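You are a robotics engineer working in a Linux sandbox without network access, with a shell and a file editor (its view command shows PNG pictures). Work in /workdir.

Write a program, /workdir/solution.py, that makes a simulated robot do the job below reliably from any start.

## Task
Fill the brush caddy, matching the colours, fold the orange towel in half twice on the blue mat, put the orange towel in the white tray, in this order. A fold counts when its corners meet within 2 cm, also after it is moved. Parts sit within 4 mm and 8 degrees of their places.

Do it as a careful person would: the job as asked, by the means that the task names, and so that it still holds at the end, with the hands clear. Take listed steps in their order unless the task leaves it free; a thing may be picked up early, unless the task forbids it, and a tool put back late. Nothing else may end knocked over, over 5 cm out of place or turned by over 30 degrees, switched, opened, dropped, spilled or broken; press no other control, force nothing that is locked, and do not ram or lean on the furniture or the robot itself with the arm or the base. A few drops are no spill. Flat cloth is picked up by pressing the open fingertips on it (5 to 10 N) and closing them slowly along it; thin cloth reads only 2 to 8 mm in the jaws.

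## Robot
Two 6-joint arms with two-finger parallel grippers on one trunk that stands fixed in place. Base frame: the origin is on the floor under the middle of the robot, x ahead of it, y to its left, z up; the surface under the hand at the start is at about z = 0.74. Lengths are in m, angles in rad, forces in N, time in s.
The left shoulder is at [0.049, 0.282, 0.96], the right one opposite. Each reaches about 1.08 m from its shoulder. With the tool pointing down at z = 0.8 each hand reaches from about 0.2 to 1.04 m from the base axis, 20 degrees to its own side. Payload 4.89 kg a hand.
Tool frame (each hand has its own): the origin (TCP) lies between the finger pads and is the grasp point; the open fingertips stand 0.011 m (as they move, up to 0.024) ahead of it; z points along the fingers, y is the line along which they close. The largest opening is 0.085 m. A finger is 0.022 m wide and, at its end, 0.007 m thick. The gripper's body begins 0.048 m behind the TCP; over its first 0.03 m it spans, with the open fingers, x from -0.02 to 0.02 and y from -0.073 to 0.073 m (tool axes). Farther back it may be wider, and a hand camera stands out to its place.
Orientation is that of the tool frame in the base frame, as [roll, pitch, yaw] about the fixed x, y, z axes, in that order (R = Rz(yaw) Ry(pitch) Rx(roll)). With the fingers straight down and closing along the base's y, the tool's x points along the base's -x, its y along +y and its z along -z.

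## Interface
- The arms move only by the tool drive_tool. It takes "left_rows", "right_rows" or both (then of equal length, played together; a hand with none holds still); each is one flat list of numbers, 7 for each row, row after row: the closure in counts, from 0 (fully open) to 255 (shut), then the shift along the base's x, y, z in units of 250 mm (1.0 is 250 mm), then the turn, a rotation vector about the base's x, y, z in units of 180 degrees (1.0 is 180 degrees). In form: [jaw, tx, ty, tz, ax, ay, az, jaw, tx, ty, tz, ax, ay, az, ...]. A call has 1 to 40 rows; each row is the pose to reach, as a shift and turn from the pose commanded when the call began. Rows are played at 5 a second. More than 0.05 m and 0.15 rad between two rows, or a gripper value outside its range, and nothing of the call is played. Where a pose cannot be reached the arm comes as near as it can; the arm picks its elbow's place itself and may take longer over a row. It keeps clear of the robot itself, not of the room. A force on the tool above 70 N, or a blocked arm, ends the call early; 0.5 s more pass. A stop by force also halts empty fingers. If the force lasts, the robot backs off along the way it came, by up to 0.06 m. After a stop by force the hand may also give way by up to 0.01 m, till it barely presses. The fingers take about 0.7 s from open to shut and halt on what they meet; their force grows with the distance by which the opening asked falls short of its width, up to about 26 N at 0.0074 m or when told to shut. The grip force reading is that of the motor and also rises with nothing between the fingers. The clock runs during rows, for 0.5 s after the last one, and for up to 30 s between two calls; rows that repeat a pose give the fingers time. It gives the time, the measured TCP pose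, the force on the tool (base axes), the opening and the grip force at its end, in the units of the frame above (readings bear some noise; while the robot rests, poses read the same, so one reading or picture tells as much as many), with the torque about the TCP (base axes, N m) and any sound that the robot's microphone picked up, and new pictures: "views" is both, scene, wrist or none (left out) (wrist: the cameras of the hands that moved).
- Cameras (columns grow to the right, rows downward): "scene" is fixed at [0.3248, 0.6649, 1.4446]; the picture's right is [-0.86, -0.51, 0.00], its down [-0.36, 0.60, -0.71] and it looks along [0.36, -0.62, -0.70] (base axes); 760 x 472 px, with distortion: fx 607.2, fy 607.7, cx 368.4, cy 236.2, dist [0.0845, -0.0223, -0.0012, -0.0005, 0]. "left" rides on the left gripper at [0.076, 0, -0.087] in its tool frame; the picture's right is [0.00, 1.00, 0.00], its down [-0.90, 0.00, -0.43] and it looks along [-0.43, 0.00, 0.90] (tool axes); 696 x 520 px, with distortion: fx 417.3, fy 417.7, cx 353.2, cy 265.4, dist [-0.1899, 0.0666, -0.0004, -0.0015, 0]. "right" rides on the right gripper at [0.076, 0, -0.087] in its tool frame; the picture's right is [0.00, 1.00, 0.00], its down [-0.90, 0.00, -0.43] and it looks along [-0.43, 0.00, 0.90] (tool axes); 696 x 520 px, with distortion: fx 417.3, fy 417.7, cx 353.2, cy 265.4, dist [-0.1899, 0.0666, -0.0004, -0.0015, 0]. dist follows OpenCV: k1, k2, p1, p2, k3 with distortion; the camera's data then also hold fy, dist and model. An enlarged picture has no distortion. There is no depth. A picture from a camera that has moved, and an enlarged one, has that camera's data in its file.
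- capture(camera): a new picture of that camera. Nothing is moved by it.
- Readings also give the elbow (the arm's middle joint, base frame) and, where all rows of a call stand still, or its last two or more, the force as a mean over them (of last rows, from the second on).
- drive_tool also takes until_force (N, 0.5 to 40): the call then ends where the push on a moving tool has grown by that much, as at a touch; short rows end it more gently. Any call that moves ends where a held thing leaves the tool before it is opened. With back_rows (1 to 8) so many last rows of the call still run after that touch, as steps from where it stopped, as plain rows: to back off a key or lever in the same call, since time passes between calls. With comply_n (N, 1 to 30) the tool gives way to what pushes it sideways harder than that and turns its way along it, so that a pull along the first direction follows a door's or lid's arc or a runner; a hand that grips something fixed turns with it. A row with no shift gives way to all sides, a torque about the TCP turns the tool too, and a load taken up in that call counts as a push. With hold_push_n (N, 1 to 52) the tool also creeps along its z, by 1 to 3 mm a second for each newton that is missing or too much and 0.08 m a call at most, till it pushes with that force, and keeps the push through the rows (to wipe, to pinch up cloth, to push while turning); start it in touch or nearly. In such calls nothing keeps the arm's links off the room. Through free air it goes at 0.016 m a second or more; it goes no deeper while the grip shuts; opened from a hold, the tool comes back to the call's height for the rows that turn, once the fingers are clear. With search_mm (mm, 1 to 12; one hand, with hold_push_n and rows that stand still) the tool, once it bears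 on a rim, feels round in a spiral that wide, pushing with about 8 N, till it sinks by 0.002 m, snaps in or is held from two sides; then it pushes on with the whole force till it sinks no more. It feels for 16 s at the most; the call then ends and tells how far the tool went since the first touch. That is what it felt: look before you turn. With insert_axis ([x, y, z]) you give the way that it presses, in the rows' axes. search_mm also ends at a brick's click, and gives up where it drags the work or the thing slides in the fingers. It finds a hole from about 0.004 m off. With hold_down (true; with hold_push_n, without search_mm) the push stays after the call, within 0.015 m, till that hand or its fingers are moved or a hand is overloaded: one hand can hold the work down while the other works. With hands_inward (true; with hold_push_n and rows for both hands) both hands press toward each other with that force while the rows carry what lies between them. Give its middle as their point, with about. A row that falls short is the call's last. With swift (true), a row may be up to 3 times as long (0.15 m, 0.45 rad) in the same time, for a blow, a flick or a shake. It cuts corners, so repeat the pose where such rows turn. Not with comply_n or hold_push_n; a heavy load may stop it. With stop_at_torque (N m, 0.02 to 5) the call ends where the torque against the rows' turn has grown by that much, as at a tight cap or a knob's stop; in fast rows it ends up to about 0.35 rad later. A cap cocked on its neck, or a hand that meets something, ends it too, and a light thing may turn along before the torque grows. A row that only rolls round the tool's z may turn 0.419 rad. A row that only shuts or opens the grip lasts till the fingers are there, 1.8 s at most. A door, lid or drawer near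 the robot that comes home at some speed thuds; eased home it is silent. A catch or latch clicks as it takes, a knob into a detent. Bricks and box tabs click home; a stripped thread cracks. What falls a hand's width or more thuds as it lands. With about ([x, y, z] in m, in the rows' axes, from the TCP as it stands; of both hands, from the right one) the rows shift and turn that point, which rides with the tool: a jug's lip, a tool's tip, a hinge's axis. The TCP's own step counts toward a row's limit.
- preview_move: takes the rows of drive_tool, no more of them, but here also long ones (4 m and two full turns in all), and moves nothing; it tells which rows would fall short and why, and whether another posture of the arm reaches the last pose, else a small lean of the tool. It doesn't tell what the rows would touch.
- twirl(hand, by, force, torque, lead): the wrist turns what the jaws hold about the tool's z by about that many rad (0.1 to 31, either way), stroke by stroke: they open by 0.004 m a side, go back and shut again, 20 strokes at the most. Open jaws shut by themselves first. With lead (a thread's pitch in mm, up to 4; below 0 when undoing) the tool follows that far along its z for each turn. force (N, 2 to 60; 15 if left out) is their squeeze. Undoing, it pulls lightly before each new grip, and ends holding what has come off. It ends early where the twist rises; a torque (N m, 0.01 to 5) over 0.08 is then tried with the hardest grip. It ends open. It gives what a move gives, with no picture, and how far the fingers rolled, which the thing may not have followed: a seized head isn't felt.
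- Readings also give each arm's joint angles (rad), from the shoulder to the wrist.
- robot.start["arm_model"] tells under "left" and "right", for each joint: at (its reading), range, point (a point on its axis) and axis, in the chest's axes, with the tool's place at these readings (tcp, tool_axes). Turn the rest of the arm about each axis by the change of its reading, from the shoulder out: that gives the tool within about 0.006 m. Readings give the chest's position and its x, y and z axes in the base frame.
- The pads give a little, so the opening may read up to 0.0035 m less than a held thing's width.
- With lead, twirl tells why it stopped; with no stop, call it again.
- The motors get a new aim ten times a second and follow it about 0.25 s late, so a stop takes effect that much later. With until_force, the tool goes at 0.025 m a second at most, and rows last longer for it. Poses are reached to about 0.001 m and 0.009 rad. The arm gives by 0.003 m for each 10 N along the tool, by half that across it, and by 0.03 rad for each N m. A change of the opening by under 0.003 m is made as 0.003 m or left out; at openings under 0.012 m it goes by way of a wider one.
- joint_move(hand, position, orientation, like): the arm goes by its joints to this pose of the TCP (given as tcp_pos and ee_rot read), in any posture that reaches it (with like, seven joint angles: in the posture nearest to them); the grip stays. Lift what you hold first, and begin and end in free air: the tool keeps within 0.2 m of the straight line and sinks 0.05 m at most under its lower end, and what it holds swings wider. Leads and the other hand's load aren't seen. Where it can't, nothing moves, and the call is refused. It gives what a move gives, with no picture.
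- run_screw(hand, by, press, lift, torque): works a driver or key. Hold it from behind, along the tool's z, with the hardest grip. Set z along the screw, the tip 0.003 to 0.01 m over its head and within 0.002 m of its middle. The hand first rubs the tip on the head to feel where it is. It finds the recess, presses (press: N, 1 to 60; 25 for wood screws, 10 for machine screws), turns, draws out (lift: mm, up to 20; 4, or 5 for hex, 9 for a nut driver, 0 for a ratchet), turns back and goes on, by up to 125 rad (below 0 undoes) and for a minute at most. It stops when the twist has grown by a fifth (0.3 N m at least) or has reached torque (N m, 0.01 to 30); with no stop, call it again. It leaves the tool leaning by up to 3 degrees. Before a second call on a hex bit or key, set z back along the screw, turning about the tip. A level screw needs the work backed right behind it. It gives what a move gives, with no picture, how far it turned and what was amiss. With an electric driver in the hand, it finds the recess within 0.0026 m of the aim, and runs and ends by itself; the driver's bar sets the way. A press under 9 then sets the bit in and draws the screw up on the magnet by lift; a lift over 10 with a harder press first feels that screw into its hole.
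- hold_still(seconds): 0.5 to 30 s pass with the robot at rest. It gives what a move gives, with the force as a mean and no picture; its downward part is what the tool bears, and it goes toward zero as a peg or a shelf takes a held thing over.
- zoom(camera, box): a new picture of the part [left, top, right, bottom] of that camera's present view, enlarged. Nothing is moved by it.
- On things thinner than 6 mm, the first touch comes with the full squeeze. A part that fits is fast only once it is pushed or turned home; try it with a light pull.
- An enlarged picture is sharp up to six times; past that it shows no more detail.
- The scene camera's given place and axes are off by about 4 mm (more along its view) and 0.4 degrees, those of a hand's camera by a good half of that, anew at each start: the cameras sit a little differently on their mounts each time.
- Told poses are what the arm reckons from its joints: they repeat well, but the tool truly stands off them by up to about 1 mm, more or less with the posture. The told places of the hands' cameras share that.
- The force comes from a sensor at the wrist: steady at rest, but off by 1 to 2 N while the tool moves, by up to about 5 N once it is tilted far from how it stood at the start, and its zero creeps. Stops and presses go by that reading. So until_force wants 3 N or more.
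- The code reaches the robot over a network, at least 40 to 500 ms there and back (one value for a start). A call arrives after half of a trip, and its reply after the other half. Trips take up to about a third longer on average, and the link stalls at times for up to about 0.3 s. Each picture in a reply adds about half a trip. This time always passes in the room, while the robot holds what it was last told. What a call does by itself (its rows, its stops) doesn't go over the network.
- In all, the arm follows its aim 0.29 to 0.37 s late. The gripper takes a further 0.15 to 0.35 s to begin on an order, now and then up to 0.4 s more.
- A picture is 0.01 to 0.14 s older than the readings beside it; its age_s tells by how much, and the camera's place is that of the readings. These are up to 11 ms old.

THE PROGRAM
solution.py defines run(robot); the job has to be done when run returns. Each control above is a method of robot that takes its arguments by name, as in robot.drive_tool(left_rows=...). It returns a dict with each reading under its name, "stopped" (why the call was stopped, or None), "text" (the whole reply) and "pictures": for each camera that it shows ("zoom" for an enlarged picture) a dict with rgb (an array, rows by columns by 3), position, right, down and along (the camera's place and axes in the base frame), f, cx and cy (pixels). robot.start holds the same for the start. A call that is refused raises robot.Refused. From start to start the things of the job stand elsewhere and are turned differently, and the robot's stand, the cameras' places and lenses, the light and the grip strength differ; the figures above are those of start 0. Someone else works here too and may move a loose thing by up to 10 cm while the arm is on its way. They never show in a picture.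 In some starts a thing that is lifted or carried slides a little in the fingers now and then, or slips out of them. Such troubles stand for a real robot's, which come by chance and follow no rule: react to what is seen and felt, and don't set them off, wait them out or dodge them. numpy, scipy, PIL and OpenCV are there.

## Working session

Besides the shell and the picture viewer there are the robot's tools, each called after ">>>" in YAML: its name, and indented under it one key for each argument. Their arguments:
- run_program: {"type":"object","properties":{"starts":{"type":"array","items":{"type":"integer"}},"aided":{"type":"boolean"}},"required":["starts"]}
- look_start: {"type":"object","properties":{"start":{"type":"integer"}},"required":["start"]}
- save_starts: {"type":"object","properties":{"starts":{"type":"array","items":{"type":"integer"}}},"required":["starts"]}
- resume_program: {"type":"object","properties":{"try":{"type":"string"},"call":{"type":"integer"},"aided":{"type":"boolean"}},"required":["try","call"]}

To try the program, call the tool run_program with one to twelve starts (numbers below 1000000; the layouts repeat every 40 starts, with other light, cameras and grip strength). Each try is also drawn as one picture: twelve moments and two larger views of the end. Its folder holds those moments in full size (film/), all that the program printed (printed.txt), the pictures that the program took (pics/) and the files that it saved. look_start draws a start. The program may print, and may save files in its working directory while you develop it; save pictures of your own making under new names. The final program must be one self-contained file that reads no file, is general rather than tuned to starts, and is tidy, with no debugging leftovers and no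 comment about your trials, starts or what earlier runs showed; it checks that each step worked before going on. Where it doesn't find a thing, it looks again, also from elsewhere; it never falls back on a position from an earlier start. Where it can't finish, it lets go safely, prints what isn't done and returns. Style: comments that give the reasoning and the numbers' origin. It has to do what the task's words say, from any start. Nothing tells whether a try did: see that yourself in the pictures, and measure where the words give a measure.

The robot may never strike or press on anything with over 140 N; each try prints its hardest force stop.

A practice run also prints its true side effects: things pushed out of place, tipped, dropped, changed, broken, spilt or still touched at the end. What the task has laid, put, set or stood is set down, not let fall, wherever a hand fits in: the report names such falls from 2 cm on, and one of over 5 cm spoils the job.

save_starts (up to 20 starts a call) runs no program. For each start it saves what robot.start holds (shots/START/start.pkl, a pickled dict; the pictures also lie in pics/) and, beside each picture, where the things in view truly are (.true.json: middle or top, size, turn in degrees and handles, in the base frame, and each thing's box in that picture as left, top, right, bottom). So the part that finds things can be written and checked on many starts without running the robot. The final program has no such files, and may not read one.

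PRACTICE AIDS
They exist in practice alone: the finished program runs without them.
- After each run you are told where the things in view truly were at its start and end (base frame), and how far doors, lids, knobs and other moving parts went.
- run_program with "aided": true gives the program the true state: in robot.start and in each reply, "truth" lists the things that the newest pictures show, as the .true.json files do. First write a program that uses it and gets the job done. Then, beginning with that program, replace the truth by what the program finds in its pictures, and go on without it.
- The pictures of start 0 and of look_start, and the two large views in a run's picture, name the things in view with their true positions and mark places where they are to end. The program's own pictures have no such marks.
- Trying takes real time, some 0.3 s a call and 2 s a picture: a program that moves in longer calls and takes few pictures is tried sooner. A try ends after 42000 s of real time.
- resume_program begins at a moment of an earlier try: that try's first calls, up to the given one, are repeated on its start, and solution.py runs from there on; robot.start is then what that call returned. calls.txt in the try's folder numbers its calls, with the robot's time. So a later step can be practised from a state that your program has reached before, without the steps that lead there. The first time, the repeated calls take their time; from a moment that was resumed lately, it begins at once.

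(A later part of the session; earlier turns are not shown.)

```bash
cd /workdir && ls && wc -l src/*.py && cat src/*.py > solution.py && cat src/f_towel.py
```

```text
__pycache__
dev
pics
runs
shots
solution.py
src
src_bak1
src_bak2
src_bak3
src_bak4
src_bak5
start0
view
   244 src/a_base.py
   224 src/b_rig.py
   260 src/c_caddyvision.py
   389 src/d_caddy.py
   236 src/e_towelvision.py
   712 src/f_towel.py
    29 src/g_run.py
  2094 total
# ---------------------------------------------------------------- folding the towel

SHUT_TIP = tip_ahead(0)
HELD = 0.027    # a pinched corner is held this far inside both its edges
HALF = SIDE / 2 - HELD      # so the hands hold an edge straight at twice this apart
# From the lower end to the outside of the second crease, when the upper end lies right: half the
# side, 2 mm for what the crease rolls back when the hand lets go, and half of the 7 mm by which
# the lowest ply falls behind the others when the packet is carried.
CREASE = SIDE / 2 + 0.0055


def other(hand):
    return HANDS[hand == "left"]


class Pinch:
    """A pleat that is gathered from the towel's rim at `xy` along `inward`.

    The outer finger stands on the mat, so that the lowest ply is taken too, and the tool leans
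    so that the inner one bears as well.
    """

    # By the number of plies: opening, lean, push, and the least that the jaws read with all held.
    WAYS = {1: (0.05, 0.05, 7, 0.0015), 2: (0.05, 0.1, 9, 0.004), 4: (0.07, 0.2, 10, 0.008)}

    def __init__(self, xy, inward, yaw, plies=1):
        self.xy, self.inward = xy, inward
        self.opening, lean, self.push, self.least = self.WAYS[plies]
        tips = at_height(xy + inward * (self.opening / 2 - 0.005),
                         TABLE + min(plies * PLY / 2, 0.008))
        self.pose = Pose(tips, yaw, lean * inward, tip_ahead(self.opening))

    @staticmethod
    def at_corner(hand, corner, far=False):
        """Along the diagonal, or nearer the longer leg if little of the other one lies free."""
        # The inner pad comes down 45 mm from the corner and reaches 12 mm to each side.
        angle = np.arcsin(np.clip((min(corner.lengths) - 0.012) / 0.045, 0.14, np.sqrt(0.5)))
        long = int(np.argmax(corner.lengths))
        inward = unit(np.cos(angle) * corner.legs[long] + np.sin(angle) * corner.legs[1 - long])
        side = SIGN[hand] * np.pi / 2
        yaw = wrap(bearing(inward) + side)
        # Past 2.2 rad the wrist may come to its stop, so the fingers swap their parts.
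        pinch = Pinch(corner.xy, inward, wrap(yaw + np.pi * (abs(yaw) > 2.2)))
        # The turn after which the towel's near edge, or its `far` one, points to the other hand.
        pinch.turn = wrap(-side - bearing(corner.legs[(hand == "left") != far]))
        return pinch


class Hold:
    """Two places for the hands, which follow each other anticlockwise round the towel. The rim
    between them becomes the near edge, or the far one if the hands need to turn less for that."""

    def __init__(self, first, last):
        self.apart, self.true = distance(first.xy, last.xy), first.score * last.score
        # Two true corners a side apart are neighbours for sure; all else is a guess.
        self.sure = self.true > 0.2 and self.apart > SIDE - 0.04
        for self.far in (False, True):
            self.corners = dict(zip(HANDS, (last, first) if self.far else (first, last)))
            self.pinches = {hand: Pinch.at_corner(hand, corner, self.far)
                            for hand, corner in self.corners.items()}
            self.turn = max(abs(pinch.turn) for pinch in self.pinches.values())
            if self.turn < (1.6 if self.sure else 1.9):
                break


class TowelJob:
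    """Spreads the towel, folds it twice and lays it in the tray."""

    def __init__(self, rig, mat, caddy):
        self.rig, self.mat, self.caddy = rig, mat, caddy
        self.middle, self.tray = mat, None
        # Where a lost towel is looked for: on the mat, then round it, beginning with the tray.
        around = 0.25 * heading(np.arange(-1, 3) * np.pi / 2)
        self.elsewhere = itertools.cycle([np.zeros(2), *around])
        self.folds, self.carried, self.gap = 0, False, None
        self.stacked = 0    # plies that may lie under the top corner since folds were given up
        self.refolds = 0    # how often folds were given up
        self.hangs = 0      # how often the towel was hung out
        self.misses = 0     # tries in a row that didn't get the towel into the air
        self.spreads = []   # the holds tried since the towel was last hung out or folded
        # The towel is spread from the mat's near side on, as far as the arms can fold up. Its
        # middle line keeps from the tray on the right as far as the caddy on the left allows.
        self.near = max(mat[0] - 0.17, 0.38)
        for self.line in mat[1] - np.arange(0.005, 0.046, 0.005):
            edge = np.array([self.near, self.line + SIDE / 2]) + np.outer(np.arange(34), [0.01, 0])
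            if caddy.gap(edge).min() > 0.025 and caddy.gap(edge[0]) > 0.1:
                break

    def run(self):
        # From a heap to the tray it takes five steps, and about eight more to begin again.
        for self.steps_left in range(60, 0, -1):
            try:
                if self.step():
                    break
            except Failed as trouble:
                print(f"{trouble}; looking again")
                self.let_go()
        else:
            raise Failed(f"the towel is not {'in the tray' if self.folds == 2 else 'folded twice'}")
        if self.gap > 0.02:
            raise Failed(f"the towel is in the tray, but with its corners {self.gap:.3f} m apart")

    def step(self):
        """See how the towel lies and do what comes next. Gives whether it is done."""
        if self.tray is None:
            self.look_for_tray()
        outline = self.survey()
        sheet = Sheet(outline, -np.pi / 2 * self.carried)
        if self.folds and not self.is_neat(sheet):
            self.give_up_folds()
        elif self.folds == 2:
            self.look_for_tray()
            if self.tray.gap(outline.xy).max() < 0.002:
                return True
            self.carry(outline, sheet)
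        elif self.folds == 1:
            self.fold_across(outline, sheet)
        elif corners := self.flat_corners(outline, sheet):
            pinches = {hand: Pinch.at_corner(hand, corners[hand]) for hand in HANDS}
            if self.make_room(outline, pinches):
                self.fold_over(corners)
        else:
            if outline.area > 0.35 * SIDE ** 2:     # more than a packet covers
                self.stacked = int(self.stacked > 0 or sheet.has_size(1))
            self.open_out(outline)
        return False

    def is_neat(self, sheet):
        """Are the folds made so far good enough to go on?"""
        try:
            if not (sheet.has_size(self.folds) and sheet.is_plain()):
                raise Failed("the folded towel is out of shape")
            if self.folds == 1:
                # A corner that lies short now would be hidden by the second fold.
                if max(sheet.top_corner(side)[1] for side in (1, -1)) > 0.007:
                    raise Failed("the first fold's edges don't meet")
                return True
            # The gap is measured to about 2 mm, so at first it has to be that much under 2 cm.
            # A packet that there are no steps left to do again is kept as it is.
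            self.gap = sheet.corner_gap(self.carried)
            if self.gap > (0.0185 if self.refolds < 2 else 0.02) and self.steps_left > 15:
                raise Failed(f"the corners lie {self.gap:.3f} m apart")
            return True
        except Failed as flaw:
            print(f"{flaw}; opening the towel again")
            return False

    def give_up_folds(self):
        if self.folds:
            self.stacked, self.refolds = 2 ** self.folds - 1, self.refolds + 1
        self.folds, self.carried = 0, False

    def flat_corners(self, outline, sheet):
        """The near corners, if the towel lies open and no pleat would get into a pinch there."""
        places = {(far, hand): sheet.place(far * sheet.depth, (hand == "right") * sheet.width)
                  for far in (0, 1) for hand in HANDS}
        found = {key: corner for corner in outline.corners() for key, xy in places.items()
                 if distance(corner.xy, xy) < 0.03}
        near = {hand: found.get((0, hand)) for hand in HANDS}
        if not (sheet.has_size(0) and sheet.fill > 0.93 and all(near.values())):
            return None
        # A pleat takes up 3 cm or more. A far corner may be hidden by the caddy.
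        sides = [distance(one.xy, two.xy) for one, two in itertools.combinations(found.values(), 2)]
        legs = [min(corner.lengths) for corner in near.values()]
        return near if min(sides) > SIDE - 0.022 and min(legs) > 0.034 else None

    # ------------------------------------------------------------ looking

    def facing(self, hand, xy, far, yaw=0.0):
        """The pose that shows this place from `far`, from as straight above as the arm can."""
        # The middle of what the fingers leave free of the picture is 0.27 rad off the tool's z.
        beside, ahead = 0.076 - far * np.sin(0.27), far * np.cos(0.27) - 0.087
        return self.rig.reaching(hand, at_height(xy + beside * heading(yaw), TABLE), yaw,
                                 -0.27 * heading(yaw), ahead)

    def outline(self, hand, centre):
        view = self.rig.view(hand)
        view.hide(self.caddy.hull(), 2)     # its wood is nearly the towel's colour
        floor = TRAY_FLOOR if self.carried else TABLE
        return Outline(view, centre, floor + 2 ** self.folds * PLY - 0.001)

    def look(self, hand, xy, far, yaw=0.0):
        self.rig.look(hand, self.facing(hand, xy, far, yaw), opening=OPEN)
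        return self.outline(hand, xy)

    def park(self, hand):
        """Where a hand waits, out of the other one's way and picture."""
        y = max(self.line + 0.36, 0.05) if hand == "left" else self.line - 0.26
        return self.rig.reaching(hand, [self.near, y, 1.05], 0.0, (0, 0.15 * SIGN[hand]))

    def survey(self):
        """The whole outline of the towel."""
        self.rig.go("left", self.park("left"), opening=OPEN, roughly=True)
        far = (0.45, 0.36, 0.3)[self.folds]
        for _ in range(4):
            try:
                outline = self.look("right", self.middle, far)
            except Failed:
                self.middle = self.mat + next(self.elsewhere)
                raise
            moved, self.middle = distance(outline.middle, self.middle), outline.middle
            if not outline.seen.all():
                far = min(far + 0.05, 0.5)
            elif far > 0.4 and np.ptp(outline.xy, axis=0).max() < 0.3 and not self.folds:
                far = 0.38      # a heap is small, and its hems show better from nearer by
            elif moved < 0.04:
                break
        return outline

    def look_for_tray(self):
        """Find the tray, which stands right of the mat; first in the picture at hand."""
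        near = self.mat + [0, -0.33] if self.tray is None else self.tray.xy
        for off in ([None] if self.tray else []) + [(0, 0.03), (-0.08, 0.08), (0.08, 0)]:
            if off:
                self.rig.go("left", self.park("left"), opening=OPEN, roughly=True)
                self.rig.look("right", self.facing("right", near + off, 0.42), opening=OPEN)
            tray, fit = find_tray(self.rig.view("right"), near, 0.16)
            if fit > 0.4:       # a true fit gives 0.6 to 0.9, a false one about 0.1
                self.tray = tray
                return
        raise Failed("the tray is not in sight")

    # ------------------------------------------------------------ handling cloth

    def clearance(self, pose, opening):
        """The hand's least gap to the caddy and to the tray's rim."""
        points = pose.pos + hand_points(opening) @ pose.rot.T
        to_rim = abs(self.tray.gap(points[points[:, 2] < TRAY_RIM + 0.005, :2]))
        return min(self.caddy.clearance(points), to_rim.min(initial=0.1))

    def room(self, hand, pinch, shift=(0, 0)):
        """The least of the hand's clearance and of what the arm has to spare at this pinch."""
        pose = pinch.pose.shifted(at_height(shift, 0))
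        return min(self.clearance(pose, pinch.opening), self.rig.spare_fold(hand, pose),
                   self.rig.spare_reach(hand, pose.shifted(0.03 * UP)),
                   pose.point(-WRIST)[1] - self.rig.right_limit + 0.02)

    def holding(self, hand):
        """Shut on nothing the jaws read 0; a pleat of one ply reads 3 mm or more."""
        return not self.rig.asked[hand] and self.rig.opening(hand) > 0.0015

    def check_holding(self, *hands):
        for hand in hands:
            if not self.holding(hand):
                raise Failed(f"the towel is not in the {hand} hand")

    def tips(self, hand):
        return self.rig.pose(hand).point(SHUT_TIP)

    def held_at(self, hand, xy, z, yaw, lean=(0.0, 0.0)):
        """The pose with the shut fingertips at this place."""
        return self.rig.reaching(hand, at_height(xy, z), yaw, lean, SHUT_TIP)

    def pinch(self, pinches):
        """Come down on the rim by feel and gather a pleat there."""
        rig = self.rig
        rig.move({hand: [(self.above(hand, pinch.pose, 0.09), pinch.opening),
                         (pinch.pose.shifted(0.025 * UP), None)]
                  for hand, pinch in pinches.items()}, rest=1)
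        rig.move({hand: [(pinch.pose.shifted(0.002 * UP), None)]
                  for hand, pinch in pinches.items()}, speed=0.02, until_force=6)
        self.gather(pinches)

    def gather(self, pinches):
        """Press the open fingertips on the cloth, shut them slowly and lift a little."""
        rig, way = self.rig, next(iter(pinches.values()))
        rig.move({hand: [(None, None)] for hand in pinches}, least=3, hold_push_n=way.push)
        # Sliding inward while they shut, the fingers take the cloth well up between the pads.
        rig.move({hand: [(rig.pose(hand).shifted(at_height(0.012 * pinch.inward, 0)), 0.0)]
                  for hand, pinch in pinches.items()},
                 least=round(way.opening / 0.007), rest=2, hold_push_n=way.push)
        rig.move({hand: [(rig.pose(hand).shifted(0.02 * UP), None)] for hand in pinches}, speed=0.1)
        if min(map(rig.opening, pinches)) < way.least:
            raise Failed("the fingers didn't get all plies of the towel")

    def peel(self, hand, pinch, under):
        """Like a pinch, but the fingertips pass just over `under` plies and leave them lying.
        Gives whether there was anything on top of them."""
        def tips(opening, along, z):
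            return Pose(at_height(pinch.xy + along * pinch.inward, z), pinch.pose.yaw,
                        0.12 * pinch.inward, tip_ahead(opening))

        rig, along = self.rig, pinch.opening / 2 - 0.005
        start = tips(pinch.opening, along, TABLE + (under + 0.5) * PLY)
        rig.go(hand, self.above(hand, start, 0.08), start.shifted(0.025 * UP),
< truncated lines 309-469 >
...d in (0.0, 0.5, 1.0, 2.0):     # along the edge if it can, else more to its side
            xy = stays + apart * unit(unit(between) + [0, toward * SIGN[hand]])
            pose = self.held_at(hand, xy, TABLE + 0.09, taken.yaw)
            if self.clearance(pose, 0.02) > 0.015 and self.rig.can({
                    hand: [(taken, None)] + [(pose, None)] * 3,
                    second: [(leg, None) for leg in comes]}):
                return pose
        return None

    def open_out(self, outline):
        """Spread the towel with both hands; or else hang it out by one corner, to stretch it."""
        # A hold or corner that couldn't be taken is passed over after a while.
        for hold in self.holds(outline)[self.misses // 3:5] if self.stacked < 2 else []:
            shift = self.shift_for(outline, hold.pinches)
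            if shift is None:
                continue
            if shift.any():
                self.misses += 1
                self.shove(outline, shift)
                return
            # The more covered corner is taken first, as lifting the other one might bury it.
            first = min(HANDS, key=lambda hand: (isinstance(hold.corners[hand], Corner),
                                                 min(*hold.corners[hand].lengths, 0.04)))
            if aside := self.aside(first, hold):
                self.spreads.append(hold)
                self.misses += 1
                self.spread(hold, first, aside)
                self.misses = 0
                return
        true = sorted((corner for corner in outline.corners() if corner.score > 0.4),
                      key=lambda corner: -min(*corner.lengths, 0.05))
        corner = (true + [None])[self.misses % (len(true) + 1)]
        if not corner or self.make_room(outline, {"right": Pinch.at_corner("right", corner)}):
            self.hang_out(outline, corner)

    def hang_out(self, outline, corner=None):
        """Lift the towel by a corner, or by a pleat in its middle, and draw it out on the mat."""
        rig, hand = self.rig, "right"
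        self.give_up_folds()
        self.misses += 1
        # The diagonal runs to the near left, so that an edge may come to face the robot.
        end, axis, yaw = np.array([self.near + 0.01, self.line + 0.09]), heading(-0.5), 0.0
        if corner:
            # Corners on top of each other would stay so; every third time that is allowed for.
            pinch = self.aim(hand, corner)
            self.take_top(hand, pinch, max(self.stacked, self.hangs % 3 // 2))
            self.stacked, yaw = 0, bearing(axis) + wrap(pinch.pose.yaw - bearing(pinch.inward))
        else:
            pinch = Pinch(outline.core, heading(np.pi / 2), yaw)
            self.press_on(outline.core, pinch.opening)
            self.gather({hand: pinch})
        self.check_holding(hand)
        self.hangs, self.spreads, self.misses = self.hangs + 1, [], 0
        rig.go(hand, self.above(hand, rig.pose(hand), 0.2),
               *(self.held_at(hand, end + along * axis, TABLE + z, yaw)
                 for along, z in ((0.2, 0.46), (0.36, 0.45))), speed=0.15, rest=3)
        self.check_holding(hand)
        rig.go(hand, *(self.held_at(hand, end + along * axis, TABLE + z, yaw)
                       for along, z in ((0.36, 0.39), (0.05, 0.05), (0, 0.012))), speed=0.12)
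        self.smooth_out({hand: axis})
        self.middle = end + 0.17 * axis

    def aim(self, hand, corner, far=False, within=0.025):
        """Look at the corner again from close by, just before it is taken."""
        yaw = Pinch.at_corner(hand, corner).pose.yaw
        for _ in range(2):
            outline = self.look(hand, corner.xy, 0.25, yaw)
            seen = corner_near(outline.corners(slack=1.0) if isinstance(corner, Corner)
                               else outline.straights(), corner.xy, within)
            moved, corner, within = distance(seen.xy, corner.xy), seen, 0.025
            if moved < 0.03:
                break
        pinch = Pinch.at_corner(hand, corner, far)
        if self.room(hand, pinch) < 0.003:
            raise Failed(f"the {hand} hand has no room at its corner")
        return pinch

    def spread(self, hold, first, aside):
        """Let the towel hang from both hands and draw it flat onto the mat."""
        rig, second = self.rig, other(first)
        rig.go(second, self.park(second), roughly=True)
        pinches = {first: self.aim(first, hold.corners[first], hold.far)}
        self.take_top(first, pinches[first], self.stacked)
        rig.go(first, aside, speed=0.1)
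        self.check_holding(first)
        pinches[second] = self.aim(second, hold.corners[second], hold.far, within=0.07)
        self.take_top(second, pinches[second], self.stacked)
        self.stacked = 0
        yaws = {hand: pinch.pose.yaw + pinch.turn for hand, pinch in pinches.items()}
        left, right = map(self.tips, HANDS)
        half, slant = distance(left, right) / 2, wrap(bearing(left - right) - np.pi / 2)

        def swung(rest):
            """The hands go round each other to stand side by side, with this much still to go."""
            goal = np.array([self.near + 0.12, self.line, 0.95])
            middle = goal + rest * ((left + right) / 2 - goal)
            across = half * left_of(heading(rest * slant))
            return {hand: self.held_at(hand, middle[:2] + SIGN[hand] * across, middle[2],
                                       yaws[hand] - rest * pinches[hand].turn) for hand in HANDS}

        def leg(before, z):
            """So far before the place where the held edge is set down."""
            return self.both(2 * HALF - before if hold.far else before, z, half, yaws)

        self.together(*map(swung, (0.67, 0.33, 0)), self.both(0.15, 1.1, half, yaws),
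                      speed=0.15, rest=2)
        # The edge is pulled taut by feel, and eased again so that the grips aren't strained.
        self.together(self.both(0.15, 1.1, SIDE / 2 - 0.008, yaws), speed=0.015, until_force=3)
        half = distance(*map(self.tips, HANDS)) / 2 - 0.003
        self.together(leg(0.27, 1.1), speed=0.15, rest=3)
        self.together(leg(0.27, 1.045), leg(0.05, 0.785), leg(0.0, TABLE + 0.01), speed=0.12)
        self.smooth_out({hand: turned(pinch.inward, pinch.turn) for hand, pinch in pinches.items()})
        self.middle = np.array([self.near + HALF, self.line])

    # ------------------------------------------------------------ folding

    def fold_over(self, corners):
        """Hang the towel from its near corners, lay it down away from the robot, and bring
        those corners back onto the lower ones."""
        self.rig.move({hand: [(self.facing(hand, corner.xy, 0.25, SIGN[hand] * np.pi / 4), OPEN)]
                       for hand, corner in corners.items()}, rest=1, roughly=True, views="wrist")
        seen = {hand: corner_near(self.outline(hand, corner.xy).corners(slack=1.0), corner.xy, 0.02)
                for hand, corner in corners.items()}
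        self.pinch({hand: Pinch.at_corner(hand, seen[hand]) for hand in HANDS})

        def leg(ahead, z, degrees):
            yaws = {hand: SIGN[hand] * np.radians(degrees) for hand in HANDS}
            return self.both(ahead, z, HALF, yaws, left)

        left = 0.0
        for tries_left in (2, 1, 0):
            self.together(leg(0.05, 0.925, 70), leg(-0.04, 1.045, 100), speed=0.15, rest=2)
            self.together(leg(0.06, 1.01, 100), leg(0.13, 0.965, 100), leg(0.18, 0.885, 45),
                          leg(0.1, 0.835, 45), speed=0.12, rest=1, views="wrist")
            if lower := self.lower_corners():
                # The towel may hang askew. The right hand needs 25 mm between it and the tray.
                short = 0.025 - self.tray.gap(lower[1] + [HELD, 0])
                if short < 0.005 or not tries_left:
                    break
                left = min(left + short, 0.03)
        else:
            self.together(leg(0.05, 0.925, 70), leg(0.15, 1.1, 45), speed=0.15)
            raise Failed("the towel's lower edge doesn't come to lie flat")

        def over(lower, ahead, z, half=HALF):
            # The second fold leaves the inner ply 2 cm longer than the outer one. Laid half of
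            # that to the right, it ends half of that off at either end.
            right = unit(lower[1] - lower[0])
            middle = (lower[0] + lower[1]) / 2 + ahead * left_of(right) + 0.01 * right
            along = half * turned(right, -0.025)    # the edge turns with that shift
            return {hand: self.held_at(hand, middle - SIGN[hand] * along, TABLE + z,
                                       bearing(left_of(right)) + SIGN[hand] * np.pi / 4)
                    for hand in HANDS}

        # Now that the lower edge is known, a little over half of the towel is laid down again, so
        # that the upper half comes back taut and finds the crease by itself.
        self.together(over(lower, 0.12, 0.125), over(lower, 0.175, 0.11), over(lower, 0.12, 0.11),
                      over(lower, 0.07, 0.085), speed=0.1, rest=1, views="wrist")
        lower = self.lower_corners() or lower
        self.together(over(lower, 0.042, 0.045), over(lower, HELD + 0.003, 0.016, HALF - 0.005),
                      speed=0.08)
        right = unit(lower[1] - lower[0])
        away = left_of(right)
        self.smooth_out({hand: unit(away + SIGN[hand] * right) for hand in HANDS}, plies=2)
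        self.spreads = []
        self.folds, self.middle = 1, (lower[0] + lower[1]) / 2 + SIDE / 4 * away

    def lower_corners(self):
        """The two corners that lie on the mat under the hands, if both lie flat."""
        lower = []
        for hand in HANDS:
            expected = np.array([self.near + 0.03, self.line + SIGN[hand] * SIDE / 2])
            near = [corner for corner in self.outline(hand, expected).corners()
                    if distance(corner.xy, expected) < 0.07 and corner.score > 0.3]
            if not near:
                return None
            lower.append(min(near, key=lambda corner: distance(corner.xy, expected)).xy)
        return lower if abs(distance(*lower) - SIDE) < 0.015 else None

    def fold_across(self, outline, sheet):
        """Take the strip's left end in an arc onto its right end."""
        rig, hand = self.rig, "right"
        right, away, yaw = sheet.right, sheet.away, bearing(sheet.away)

        def on_end(outline, side):
            """The place on this end's rim that lies 6 cm from the open side, near the corners."""
            inside = outline.rim(sheet.centre + side * 0.09 * right, -away) + 0.06 * away
            return outline.rim(inside, side * right)

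        def over(xy, along, z, back=0.0):
            return self.held_at(hand, xy + along * right, TABLE + z, yaw, -back * right)

        start = on_end(outline, -1)
        pinch = Pinch(start, right, yaw, plies=2)
        if not self.make_room(outline, {hand: pinch}):
            return
        self.pinch({hand: pinch})
        rig.go(hand, over(start, 0.04, 0.045), over(start, 0.08, 0.1), over(start, 0.15, 0.125),
               speed=0.12, rest=1, views="wrist")
        self.check_holding(hand)
        # The lying half slides a little as the other one is lifted, so its end is measured now.
        end = on_end(self.outline(hand, sheet.centre), 1) + 0.001 * away
        along, back, lower_end = -0.09, 0.3, None
        rig.go(hand, over(end, -0.115, 0.09, back), over(end, along, 0.045, back), speed=0.12)
        # How much cloth the pinch has taken differs, so the hand stops short and then draws the
        # crease to its place, watched by the left camera. It rolls half as far as the hand goes.
        inside = end - 0.035 * away - 0.1 * right
        for _ in range(5):
            self.check_holding(hand)
            seen = self.look("left", inside - 0.03 * right, 0.32, np.pi / 2)
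            if lower_end is None:       # later the upper end covers it
                lower_end = seen.rim(inside, right)
            short = 2 * ((lower_end - seen.rim(inside, -right, PLY)) @ right - CREASE)
            if short < 0.002 or along > -0.025:
                break
            along += min(short + 0.001, 0.025)
            rig.go(hand, over(end, along, 0.04, back), speed=0.04, rest=1)
        rig.go("left", self.park("left"), roughly=True)
        # The cloth that is gathered in the jaws falls outward as the hand draws off.
        rig.go(hand, opening=0.04, rest=1)
        rig.go(hand, *(over(end, along + 0.03, z, back) for z in (0.042, 0.09)), speed=0.08)
        self.folds, self.middle = 2, sheet.centre + SIDE / 4 * right
        self.stroke(end - 0.035 * away, right)

    def stroke(self, end, way):
        """Brush over the packet to this end, so that no corner stays curled back."""
        def over(along, z):
            return self.held_at("right", end + along * way, TABLE + z, bearing(left_of(way)))

        self.rig.go("right", over(-0.1, 0.09), opening=0.001)
        self.rig.go("right", over(-0.1, 0.032), over(-0.08, 0.028), over(-0.005, 0.028),
                    over(-0.005, 0.06), speed=0.06)
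        self.rise("right")

    def carry(self, outline, sheet):
        """Let the packet hang from its open corner, where the pinch keeps all four corners
        together, and lay it into the tray with its closed corner first."""
        rig, hand = self.rig, "right"
        inward = unit(sheet.away - sheet.right)
        corner = sheet.place(0.003, sheet.width - 0.003)
        pinch = Pinch(corner, inward, bearing(inward) - np.pi / 2, plies=4)
        if not self.make_room(outline, {hand: pinch}):
            return
        self.pinch({hand: pinch})
        held = self.tips(hand)[:2]
        hangs = sheet.place(sheet.depth, 0) - held
        free = np.linalg.norm(hangs) - 0.015
        # A quarter turn takes the held corner to the tray's left, so the arm keeps off the wall.
        turn = wrap(self.tray.yaw - bearing(sheet.away)) - np.pi / 2
        goal = self.tray.xy + turned(held - sheet.centre + 0.01 * pinch.inward, turn)

        def over(xy, along, z, turn):
            return self.held_at(hand, xy + along * turned(unit(hangs), turn), TABLE + z,
                                pinch.pose.yaw + turn, 0.3 * turned(pinch.inward, turn))

        rig.go(hand, over(held, 0.015, 0.07, 0), over(held, 0.07, free + 0.07, 0), speed=0.1)
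        rig.go(hand, over(goal, 0.95 * free, free + 0.07, turn), speed=0.12, rest=2)
        self.check_holding(hand)
        # It is drawn a little as it lands, since slack in a ply would shift that ply's corner.
        way = free * np.array([(0.95, 1), (0.47, 0.7), (0.1, 0.35), (0, 0.1)])
        rig.go(hand, *(over(goal, along, z + 0.004, turn) for along, z in way), speed=0.08)
        self.middle, self.carried = self.tray.xy, True
        rig.go(hand, over(goal, -0.005, 0.036, turn), opening=0.04, least=3, rest=1)
        rig.go(hand, over(goal, -0.015, 0.076, turn), speed=0.08)
        self.rise(hand)
```

```bash
cd /workdir && cat src/e_towelvision.py src/g_run.py
```

```text
# ---------------------------------------------------------------- seeing the towel and the tray

SIDE = 0.31     # of the square towel, measured lying flat
PLY = 0.006     # one layer of it lies this high
HEM = 0.0063    # width of the darker, redder band round its edge


class Outline:
    """The towel's rim as seen from above at height z: points 1 mm apart, anticlockwise."""

    def __init__(self, view, centre, z=TABLE + 0.005, half=0.3):
        self.view, self.z = view, z
        grid = Grid(centre, half, 0.001)
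        places = at_height(grid.xy, z)
        # Red over blue, in logarithms, is about 1.2 on the towel, 0 on grey and -0.8 on the mat.
        warm = view.sample((view.log[..., 0] - view.log[..., 2]) * view.free, places)
        mask = cv2.morphologyEx(np.uint8(warm > 0.45), cv2.MORPH_OPEN, np.ones((3, 3)))
        rims = cv2.findContours(mask, cv2.RETR_EXTERNAL, cv2.CHAIN_APPROX_NONE)[0]
        rim = max(rims, key=cv2.contourArea, default=None)
        if rim is None or cv2.contourArea(rim) * grid.step ** 2 < 0.002:
            raise Failed("the towel is not in sight")
        self.area = cv2.contourArea(rim) * grid.step ** 2
        xy = ndimage.gaussian_filter1d(grid.xy[rim[:, 0, 1], rim[:, 0, 0]], 1, 0, mode="wrap")
        if np.sum(left_of(xy) * np.roll(xy, -1, 0)) < 0:
            xy = xy[::-1]
        way = np.cumsum(distance(xy, np.roll(xy, 1, 0)))
        self.xy = np.stack([np.interp(np.arange(way[0], way[-1], 0.001), way, part)
                            for part in xy.T], -1)
        # Where a finger or the picture's border cuts it, the rim is not the towel's own.
        around = self.xy[:, None] + 0.004 * heading(np.arange(6) * np.pi / 3)
        self.seen = view.sample(view.free, at_height(around, z)).min(1) > 0.5
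        self.seen &= np.abs(self.xy - centre[:2]).max(1) < half - 0.003
        self.middle = (self.xy.min(0) + self.xy.max(0)) / 2
        depth = ndimage.distance_transform_edt(cv2.drawContours(0 * mask, [rim], 0, 1, -1))
        self.core = np.average(grid.xy, (0, 1), np.dstack([depth ** 2] * 2))    # well on the cloth

    def rim(self, start, way, above=0.0):
        """Where this way leads from a place on the towel to its rim, if that lies `above` z."""
        ahead, aside = (self.xy - start) @ way, (self.xy - start) @ left_of(way)
        there = self.seen & (ahead > 0) & (np.abs(aside) < 0.015)
        if there.sum() < 10:
            raise Failed("the towel's rim doesn't show where it should")
        xy, camera = start + np.median(ahead[there]) * way, self.view.origin
        return xy + (camera[:2] - xy) * above / (camera[2] - self.z)

    def tone(self, xy):
        """A mix of the colours that drops by 0.3 to 0.5 from cloth to hem."""
        return self.view.sample(self.view.log, at_height(xy, self.z)) @ [-1, 2, 0]

    def top_edge(self, start, way):
        """How far it is this way to the edge of the top ply, which is told by its hem."""
        along = np.arange(0, 0.09, 0.0005)
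        across = np.linspace(-0.004, 0.004, 5)[:, None] * left_of(way)
        tone = self.tone(start + along[:, None, None] * way + across).mean(1)
        drop = tone[:-6] - tone[6:]
        first = np.argmax(drop > 0.18)      # grain and shadows give 0.1 at most
        return along[first + np.argmax(drop[first:first + 8]) + 3] + HEM

    def corners(self, slack=0.6):
        """The places where the rim turns by a right angle, give or take `slack`."""
        def on(steps):
            return np.roll(self.xy, -steps, 0)

        back, forth = unit(on(-15) - on(-4)), unit(on(15) - on(4))
        angle = np.arctan2(np.sum(left_of(forth) * back, 1), np.sum(forth * back, 1))
        sharp = np.sum((on(-8) + on(8) - 2 * self.xy) * unit(back + forth), 1)
        sharp *= np.abs(angle - np.pi / 2) < slack
        peaks = (sharp == ndimage.maximum_filter1d(sharp, 21, mode="wrap")) & (sharp > 0.004)
        whole = ndimage.minimum_filter1d(self.seen, 25, mode="wrap")
        return [Corner(self, index) for index in np.nonzero(peaks & whole)[0]]

    def straights(self):
        """Places 2 cm apart where the rim runs straight."""
        sag = distance(np.roll(self.xy, 20, 0) + np.roll(self.xy, -20, 0), 2 * self.xy)
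        good = ndimage.minimum_filter1d(self.seen & (sag < 0.008), 11, mode="wrap")
        return [Straight(self, index) for index in range(0, len(good), 20) if good[index]]


class Straight:
    """A place on a straight part of the rim. It stands in for a corner that is tucked under."""

    score, lengths = 0.0, (0.04, 0.04)

    def __init__(self, outline, index):
        self.index, self.xy = index, outline.xy[index]
        behind, ahead = outline.xy.take([index - 15, index + 15], 0, mode="wrap")
        self.legs = [turned(unit(ahead - behind), angle) for angle in (0.75 * np.pi, 0.25 * np.pi)]


class Corner:
    """A corner of an outline. Its legs lead along the rim: clockwise, then anticlockwise."""

    def __init__(self, outline, index):
        self.index, self.legs, self.lengths, points = index, [], [], []
        for way in (-1, 1):
            rim = outline.xy.take(index + way * np.arange(4, 80), 0, mode="wrap")
            count = 12
            for _ in range(3):      # a line through the rim, as far as the rim keeps to it
                middle = rim[:min(count, 36)].mean(0)
                leg = unit(rim[min(count, 36) // 2:min(count, 36)].mean(0) - middle)
                off = np.abs((rim - middle) @ left_of(leg)) > 0.002
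                count = max(np.argmax(np.append(off, True)), 8)
            points.append(middle)
            self.legs.append(leg)
            self.lengths.append(0.001 * (count + 4))
        back, forth = self.legs
        square = max(left_of(forth) @ back, 0.3)
        self.xy = points[0] + back * ((points[1] - points[0]) @ left_of(forth)) / square
        # A crease may look like a corner too. A true one is square and has a hem along both legs.
        self.hem = min(hem_step(outline, self.xy, leg, way * left_of(leg), length)
                       for leg, way, length in zip(self.legs, (-1, 1), self.lengths))
        self.score = (ramp(abs(back @ forth), 0.5, 0.25) * ramp(self.hem, 0.01, 0.12)
                      * ramp(max(self.lengths), 0.024, 0.036))


def hem_step(outline, corner, leg, inward, length):
    """How plainly a hem runs along this leg: about 0.2 if one does, 0.03 at most if not.

    The hem is darker and redder than the cloth and ends sharply some 6 mm in, whereas the
    shading of a fold fades gradually.
    """
    along = np.linspace(0.011, np.clip(length - 0.003, 0.014, 0.03), 8)[:, None, None]
    tone = outline.tone(corner + along * leg + 0.001 * np.arange(14)[:, None] * inward).mean(0)
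    return max(tone[mm + 2] - tone[mm - 2] - abs(tone[mm + 6] - tone[mm + 2])
               - max(tone[mm - 2] - tone[mm - 4], 0) for mm in range(4, 8))


def corner_near(corners, xy, within):
    """The likeliest corner within this distance of where one is expected."""
    near = [corner for corner in corners if distance(corner.xy, xy) < within]
    if not near:
        raise Failed("a corner of the towel is not where it should be")
    return max(near, key=lambda corner: corner.score - 0.5 * distance(corner.xy, xy) / within)


class Sheet:
    """The rectangle round an outline. `away` (about along `yaw`) and `right` lead along it."""

    def __init__(self, outline, yaw=0.0):
        centre, _, angle = cv2.minAreaRect(np.float32(1000 * outline.xy))
        self.outline, self.centre = outline, np.array(centre) / 1000
        self.away = heading(yaw + wrap(4 * (np.radians(angle) - yaw)) / 4)
        self.right = -left_of(self.away)
        self.depth, self.width = (np.ptp(outline.xy @ side) for side in (self.away, self.right))
        self.fill = outline.area / (self.depth * self.width)

    def place(self, from_near, from_left):
        return (self.centre + (from_near - self.depth / 2) * self.away
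                + (from_left - self.width / 2) * self.right)

    def has_size(self, folds):
        """Is it a rectangle of the size that so many folds give?"""
        depth, width = [(SIDE, SIDE), (SIDE / 2, SIDE), (SIDE / 2, SIDE / 2)][folds]
        return (-0.02 < self.depth - depth < 0.03 and -0.02 < self.width - width < 0.03
                and self.fill > 0.88)

    def is_plain(self):
        """Is its face free of hems, as a flap that is turned back would show them?"""
        places = self.place(np.arange(0.03, self.depth - 0.025, 0.001)[:, None, None],
                            np.arange(0.03, self.width - 0.035, 0.001)[:, None])
        slope = np.hypot(*np.gradient(ndimage.gaussian_filter(self.outline.tone(places), 0.7)))
        return np.percentile(slope, 99.5) < 0.11    # the grain gives 0.05 a mm, a hem 0.2

    def top_corner(self, side):
        """The top ply's near corner on this side (1: right, -1: left), and how far other plies
        stand out beyond it, to the near side and to this side."""
        outline, out = self.outline, side * self.right
        ways = [(-self.away, out), (out, -self.away)]
        top = self.place(0.015, self.width / 2) + (self.width / 2 - 0.015) * out

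        def inside(way, beside):
            return top - 0.04 * way - 0.018 * beside

        for way, beside in 2 * ways:
            top = top + (outline.top_edge(inside(way, beside), way) - 0.04) * way
        if min(hem_step(outline, top, -way, -beside, 0.03) for way, beside in ways) < 0.06:
            raise Failed("a corner of the towel is tucked under")
        return top, *((outline.rim(inside(way, beside), way, -PLY) - top) @ way
                      for way, beside in ways)

    def corner_gap(self, carried):
        """How far apart the four corners are, if it is a packet that is open at the near right."""
        top, near, right = self.top_corner(1)
        # The lowest corner may be hidden, but it is on the same ply as the top one: what that has
        # more of the ply's length, it has less. The crease takes 5 mm of that length, and the
        # slack that a carried packet has takes 6 mm more.
        crease = self.outline.rim(top + 0.035 * self.away, -self.right, -1.5 * PLY)
        lowest = SIDE - 0.005 - 0.006 * carried - 2 * (top - crease) @ self.right
        return np.hypot(near, np.ptp([0, right, lowest]))


# The tray, measured in pictures from above: a square with a thin white rim.
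TRAY_HALF = 0.1155      # to the middle of the rim
TRAY_RIM = TABLE + 0.03
TRAY_FLOOR = TABLE + 0.004


class Tray:
    """Where the tray stands."""

    def __init__(self, xy, yaw):
        self.xy, self.yaw = np.array(xy), float(yaw)

    def gap(self, xy):
        """How far outside the rim these places lie (below 0: inside)."""
        return np.abs(turned(xy - self.xy, -self.yaw)).max(-1) - TRAY_HALF

    def rim_score(self, view):
        """How much of the rim shows as a line that is brighter than both its sides (0 to 1)."""
        out = heading(self.yaw + np.arange(4) * np.pi / 2)[:, None]
        rim = self.xy + TRAY_HALF * (out + np.linspace(-0.85, 0.85, 30)[:, None] * left_of(out))
        points = at_height([rim, rim + 0.005 * out, rim - 0.005 * out], TRAY_RIM)
        on, outside, inside = view.sample(view.log, points).mean(-1)
        shown = view.sample(view.free * (view.sat < 0.3), points).min(0)
        ridge = ramp(on - np.maximum(outside, inside), 0, 0.15)
        return (ridge * shown).sum() / max(shown.sum(), 50)


def find_tray(view, near, reach):
    """The tray within `reach` of `near` and how well its rim fits, from 0 to 1."""
    grid = Grid(near, reach + TRAY_HALF, 0.0015)
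    places = at_height(grid.xy, TRAY_RIM)
    bright = view.sample(view.log.mean(2), places)
    shown = ndimage.minimum_filter(view.sample(view.free * (view.sat < 0.3), places), 7)
    ridge = np.max([bright - np.maximum(np.roll(bright, 3, axis), np.roll(bright, -3, axis))
                    for axis in (0, 1)], 0)
    trials, cells = [], Grid(np.zeros(2), 1.3 * TRAY_HALF, grid.step).xy
    for yaw in np.radians(np.arange(-30, 31, 2)):
        template = 1.0 * (np.abs(Tray((0, 0), yaw).gap(cells)) < 0.0025)
        xy, score = grid.best(grid.match(ramp(ridge, 0, 0.15) * shown, template))
        trials.append((score, *xy, yaw))
    place, score = climb(lambda place: Tray(place[:2], place[2]).rim_score(view),
                         max(trials)[1:], [0.002, 0.002, 0.02], 3)
    return Tray(place[:2], place[2]), score


# ---------------------------------------------------------------- the whole job

def look_for_mat(rig):
    """The mat's middle. Everything else is looked for from there."""
    mat, _ = find_mat([rig.view(hand) for hand in HANDS], np.array([0.62, -0.2]), 0.35)
    for off in ((-0.12, -0.22), (-0.15, -0.1), (-0.05, -0.2), (-0.2, -0.2)):
        pose, before = rig.reaching("right", at_height(mat + off, 1.1), 0.0, (-0.1, -0.1)), mat
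        mat, score = find_mat([rig.look("right", pose, opening=OPEN)], mat, 0.15)
        if score > 0.3 and distance(mat, before) < 0.1:
            return mat
    raise Failed("the blue mat is not in sight")


def run(robot):
    rig = Rig(robot)
    to_do = ["fill the caddy", "fold the towel twice and put it in the tray"]
    try:
        mat = look_for_mat(rig)
        # A shelf hangs over the table 25 cm beyond the mat's middle and a wall stands 50 cm to
        # its right. The wrist and forearm reach up to 9 and 15 cm beyond the wrist's middle.
        rig.far_limit, rig.right_limit = mat[0] + 0.16, mat[1] - 0.3
        filling = CaddyJob(rig, mat)
        filling.run()
        del to_do[0]
        TowelJob(rig, mat, filling.caddy).run()
    except Failed as trouble:
        print(f"Gave up: {trouble}. Not done: {'; '.join(to_do)}.")
    else:
        print("Done: the caddy is filled and the folded towel lies in the tray.")
```

```bash
cd /workdir && sed -n 305,472p src/f_towel.py
```

```text
    def rise(self, *hands):
        """Straight up, to above everything on the table."""
        poses = {hand: self.rig.pose(hand) for hand in hands}
        self.rig.move({hand: [(self.above(hand, pose, max(0.9 - pose.pos[2], 0)), None)]
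                       for hand, pose in poses.items()}, roughly=True)

    def both(self, ahead, z, half, yaws, left=0.0):
        """A leg for each hand: fingertips `ahead` of the near side, `half` to either side of a
        line that runs `left` of the middle one. A hand leans away from the caddy or the tray if
        it would come close."""
        leg = {}
        for hand in HANDS:
            xy = [self.near + ahead, self.line + left + SIGN[hand] * half]
            for lean in np.arange(0, 0.45, 0.1):
                leg[hand] = self.held_at(hand, xy, z, yaws[hand], (0, SIGN[hand] * lean))
                if self.clearance(leg[hand], 0.03) > 0.012:
                    break
        return leg

    def together(self, *legs, **options):
        self.rig.move({hand: [(leg[hand], None) for leg in legs] for hand in HANDS}, **options)
        self.check_holding(*HANDS)

    def smooth_out(self, inward, plies=1):
        """Open while stroking outward just over the cloth, so that the pleat comes undone."""
        paths, opening = {}, Pinch.WAYS[1][0]

        def stroke(hand, out, rise=0.003):
            tips = at_height(self.tips(hand)[:2] - out * inward[hand], TABLE + plies * PLY + rise)
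            now = self.rig.pose(hand)
            return self.rig.reaching(hand, tips, now.yaw, now.lean, tip_ahead(opening))

        for hand in inward:
            out = 0.01
            while out < 0.065 and self.clearance(stroke(hand, out + 0.01), opening) > 0.008:
                out += 0.01
            paths[hand] = [(pose, opening) for pose in (
                stroke(hand, min(out, opening / 2)), stroke(hand, out), stroke(hand, out, 0.05))]
        self.rig.move(paths, speed=0.06, roughly=True)
        self.rise(*inward)

    def press_on(self, xy, opening):
        """Set the right hand's open fingertips lightly on the towel here. Gives their height."""
        def tips(z):
            return self.rig.reaching("right", at_height(xy, z), ahead=tip_ahead(opening))

        self.rig.go("right", tips(TABLE + 0.13), tips(TABLE + 0.07), opening=opening, rest=1)
        self.rig.go("right", tips(TABLE + 0.002), speed=0.015, until_force=3)
        return self.rig.pose("right").point(tip_ahead(opening))[2]

    def shove(self, outline, shift):
        """Slide the towel. Pressed in its middle it moves as a whole, as the mat is smooth."""
        tips = at_height(outline.core + shift, self.press_on(outline.core, 0.07))
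        self.rig.go("right", self.rig.reaching("right", tips, ahead=tip_ahead(0.07)),
                    speed=0.05, rest=1)
        self.rise("right")
        self.middle = outline.middle + shift

    def shift_for(self, outline, pinches):
        """How far the towel has to slide to give the hands room for these pinches; or None."""
        def room(shift):
            return min(self.room(hand, pinch, shift) for hand, pinch in pinches.items())

        def free(shift):
            rim = outline.xy[::10] + shift
            return min(self.caddy.gap(rim).min(), self.tray.gap(rim).min(),
                       MAT_HALF + 0.03 - np.abs(rim - self.mat).max())

        if room((0, 0)) > 0.008:
            return np.zeros(2)
        shifts = Grid(self.mat - outline.middle, 0.135, 0.015).xy.reshape(-1, 2)
        shift = max(shifts, key=lambda shift: min(room(shift), 0.025) + 2 * min(free(shift), 0.01)
                    - 0.02 * np.linalg.norm(shift) - 0.04 * (room(shift) < 0.012))
        return shift if room(shift) > 0.01 and self.tray.gap(outline.middle) > 0.02 else None

    def make_room(self, outline, pinches):
        """Gives whether the hands have room for these pinches. If not, moves the towel."""
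        shift = self.shift_for(outline, pinches)
        if shift is None:
            self.hang_out(outline)
        elif shift.any():
            self.shove(outline, shift)
        return shift is not None and not shift.any()

    def let_go(self):
        """After a mishap: set down what is still held, and free both hands."""
        rig = self.rig
        holding = [hand for hand in HANDS if self.holding(hand)]
        for hand in HANDS:
            if hand not in holding:
                rig.go(hand, opening=max(rig.opening(hand), 0.04), roughly=True)
                self.rise(hand)
                rig.go(hand, self.park(hand), roughly=True)
        if not holding:
            return
        tips = {hand: self.tips(hand) for hand in holding}
        middle = np.mean(list(tips.values()), 0)
        if middle[2] > TABLE + 0.14 and not self.folds:
            # Cloth that hangs is drawn from far to near as it comes down, so that it lands spread.
            self.middle = np.array([self.near + 0.15, self.line])
            way = [(self.middle + [0.1, 0], min(middle[2], 1.1)),
                   (self.middle - [0.11, 0], TABLE + 0.03)]
            rig.move({hand: [(self.held_at(hand, xy + (tips[hand] - middle)[:2], z,
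                                           rig.pose(hand).yaw), None) for xy, z in way]
                      for hand in holding}, speed=0.1, roughly=True)
        low = TABLE + 0.014 + self.folds * PLY
        rig.move({hand: [(rig.pose(hand).shifted((low - self.tips(hand)[2]) * UP), None)]
                  for hand in holding}, speed=0.05, until_force=8, roughly=True)
        rig.move({hand: [(None, 0.045)] for hand in holding}, rest=1, roughly=True)
        self.rise(*holding)

    # ------------------------------------------------------------ spreading

    def holds(self, outline):
        """The holds by which the towel may be spread, the most promising first."""
        corners, ranked = outline.corners(), []
        guesses = sum(not hold.sure for hold in self.spreads)
        for first, last in itertools.permutations(corners + outline.straights(), 2):
            if max(first.score, last.score) < 0.4:
                continue
            # True corners may lie close together. Any other place has to be far enough from the
            # corner for both hands; then the corner's other edge hangs free and lands in the open.
            hold, way = Hold(first, last), (last.index - first.index) % len(outline.xy)
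            legs = [min(*place.lengths, 0.05) for place in (first, last)]
            # One of the two has to lie well open, to be still free when the other is lifted.
            if ((0.1 if hold.true > 0.2 else 0.285) < hold.apart < SIDE + 0.02 and max(legs) > 0.033
                    and hold.turn < 1.9 and len(self.spreads) < 5 and (hold.sure or guesses < 2)):
                passed = sum(corner.score for corner in corners
                             if 0 < (corner.index - first.index) % len(outline.xy) < way)
                ranked.append((hold.true + 0.3 * (first.score + last.score) + 15 * sum(legs)
                               - 0.2 * hold.turn - 0.2 * hold.far - passed
                               - 3 * max(0.001 * way - SIDE, 0), hold))
        return [hold for _, hold in sorted(ranked, key=lambda trial: -trial[0])]

    def aside(self, hand, hold):
        """Where the corner that is taken first waits, so that the other hand has room."""
        second = other(hand)
        stays, pinch = hold.corners[second].xy, hold.pinches[second].pose
        between, taken = hold.corners[hand].xy - stays, hold.pinches[hand].pose
        apart = np.clip(hold.apart - 0.03, 0.22, 0.25)
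        comes = [self.park(second)] * 2 + [self.facing(second, stays, 0.25, pinch.yaw), pinch]
        for toward in (0.0, 0.5, 1.0, 2.0):     # along the edge if it can, else more to its side
            xy = stays + apart * unit(unit(between) + [0, toward * SIGN[hand]])
            pose = self.held_at(hand, xy, TABLE + 0.09, taken.yaw)
            if self.clearance(pose, 0.02) > 0.015 and self.rig.can({
                    hand: [(taken, None)] + [(pose, None)] * 3,
                    second: [(leg, None) for leg in comes]}):
                return pose
        return None

    def open_out(self, outline):
        """Spread the towel with both hands; or else hang it out by one corner, to stretch it."""
        # A hold or corner that couldn't be taken is passed over after a while.
        for hold in self.holds(outline)[self.misses // 3:5] if self.stacked < 2 else []:
            shift = self.shift_for(outline, hold.pinches)
            if shift is None:
                continue
            if shift.any():
                self.misses += 1
                self.shove(outline, shift)
                return
            # The more covered corner is taken first, as lifting the other one might bury it.
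            first = min(HANDS, key=lambda hand: (isinstance(hold.corners[hand], Corner),
                                                 min(*hold.corners[hand].lengths, 0.04)))
            if aside := self.aside(first, hold):
                self.spreads.append(hold)
                self.misses += 1
                self.spread(hold, first, aside)
```

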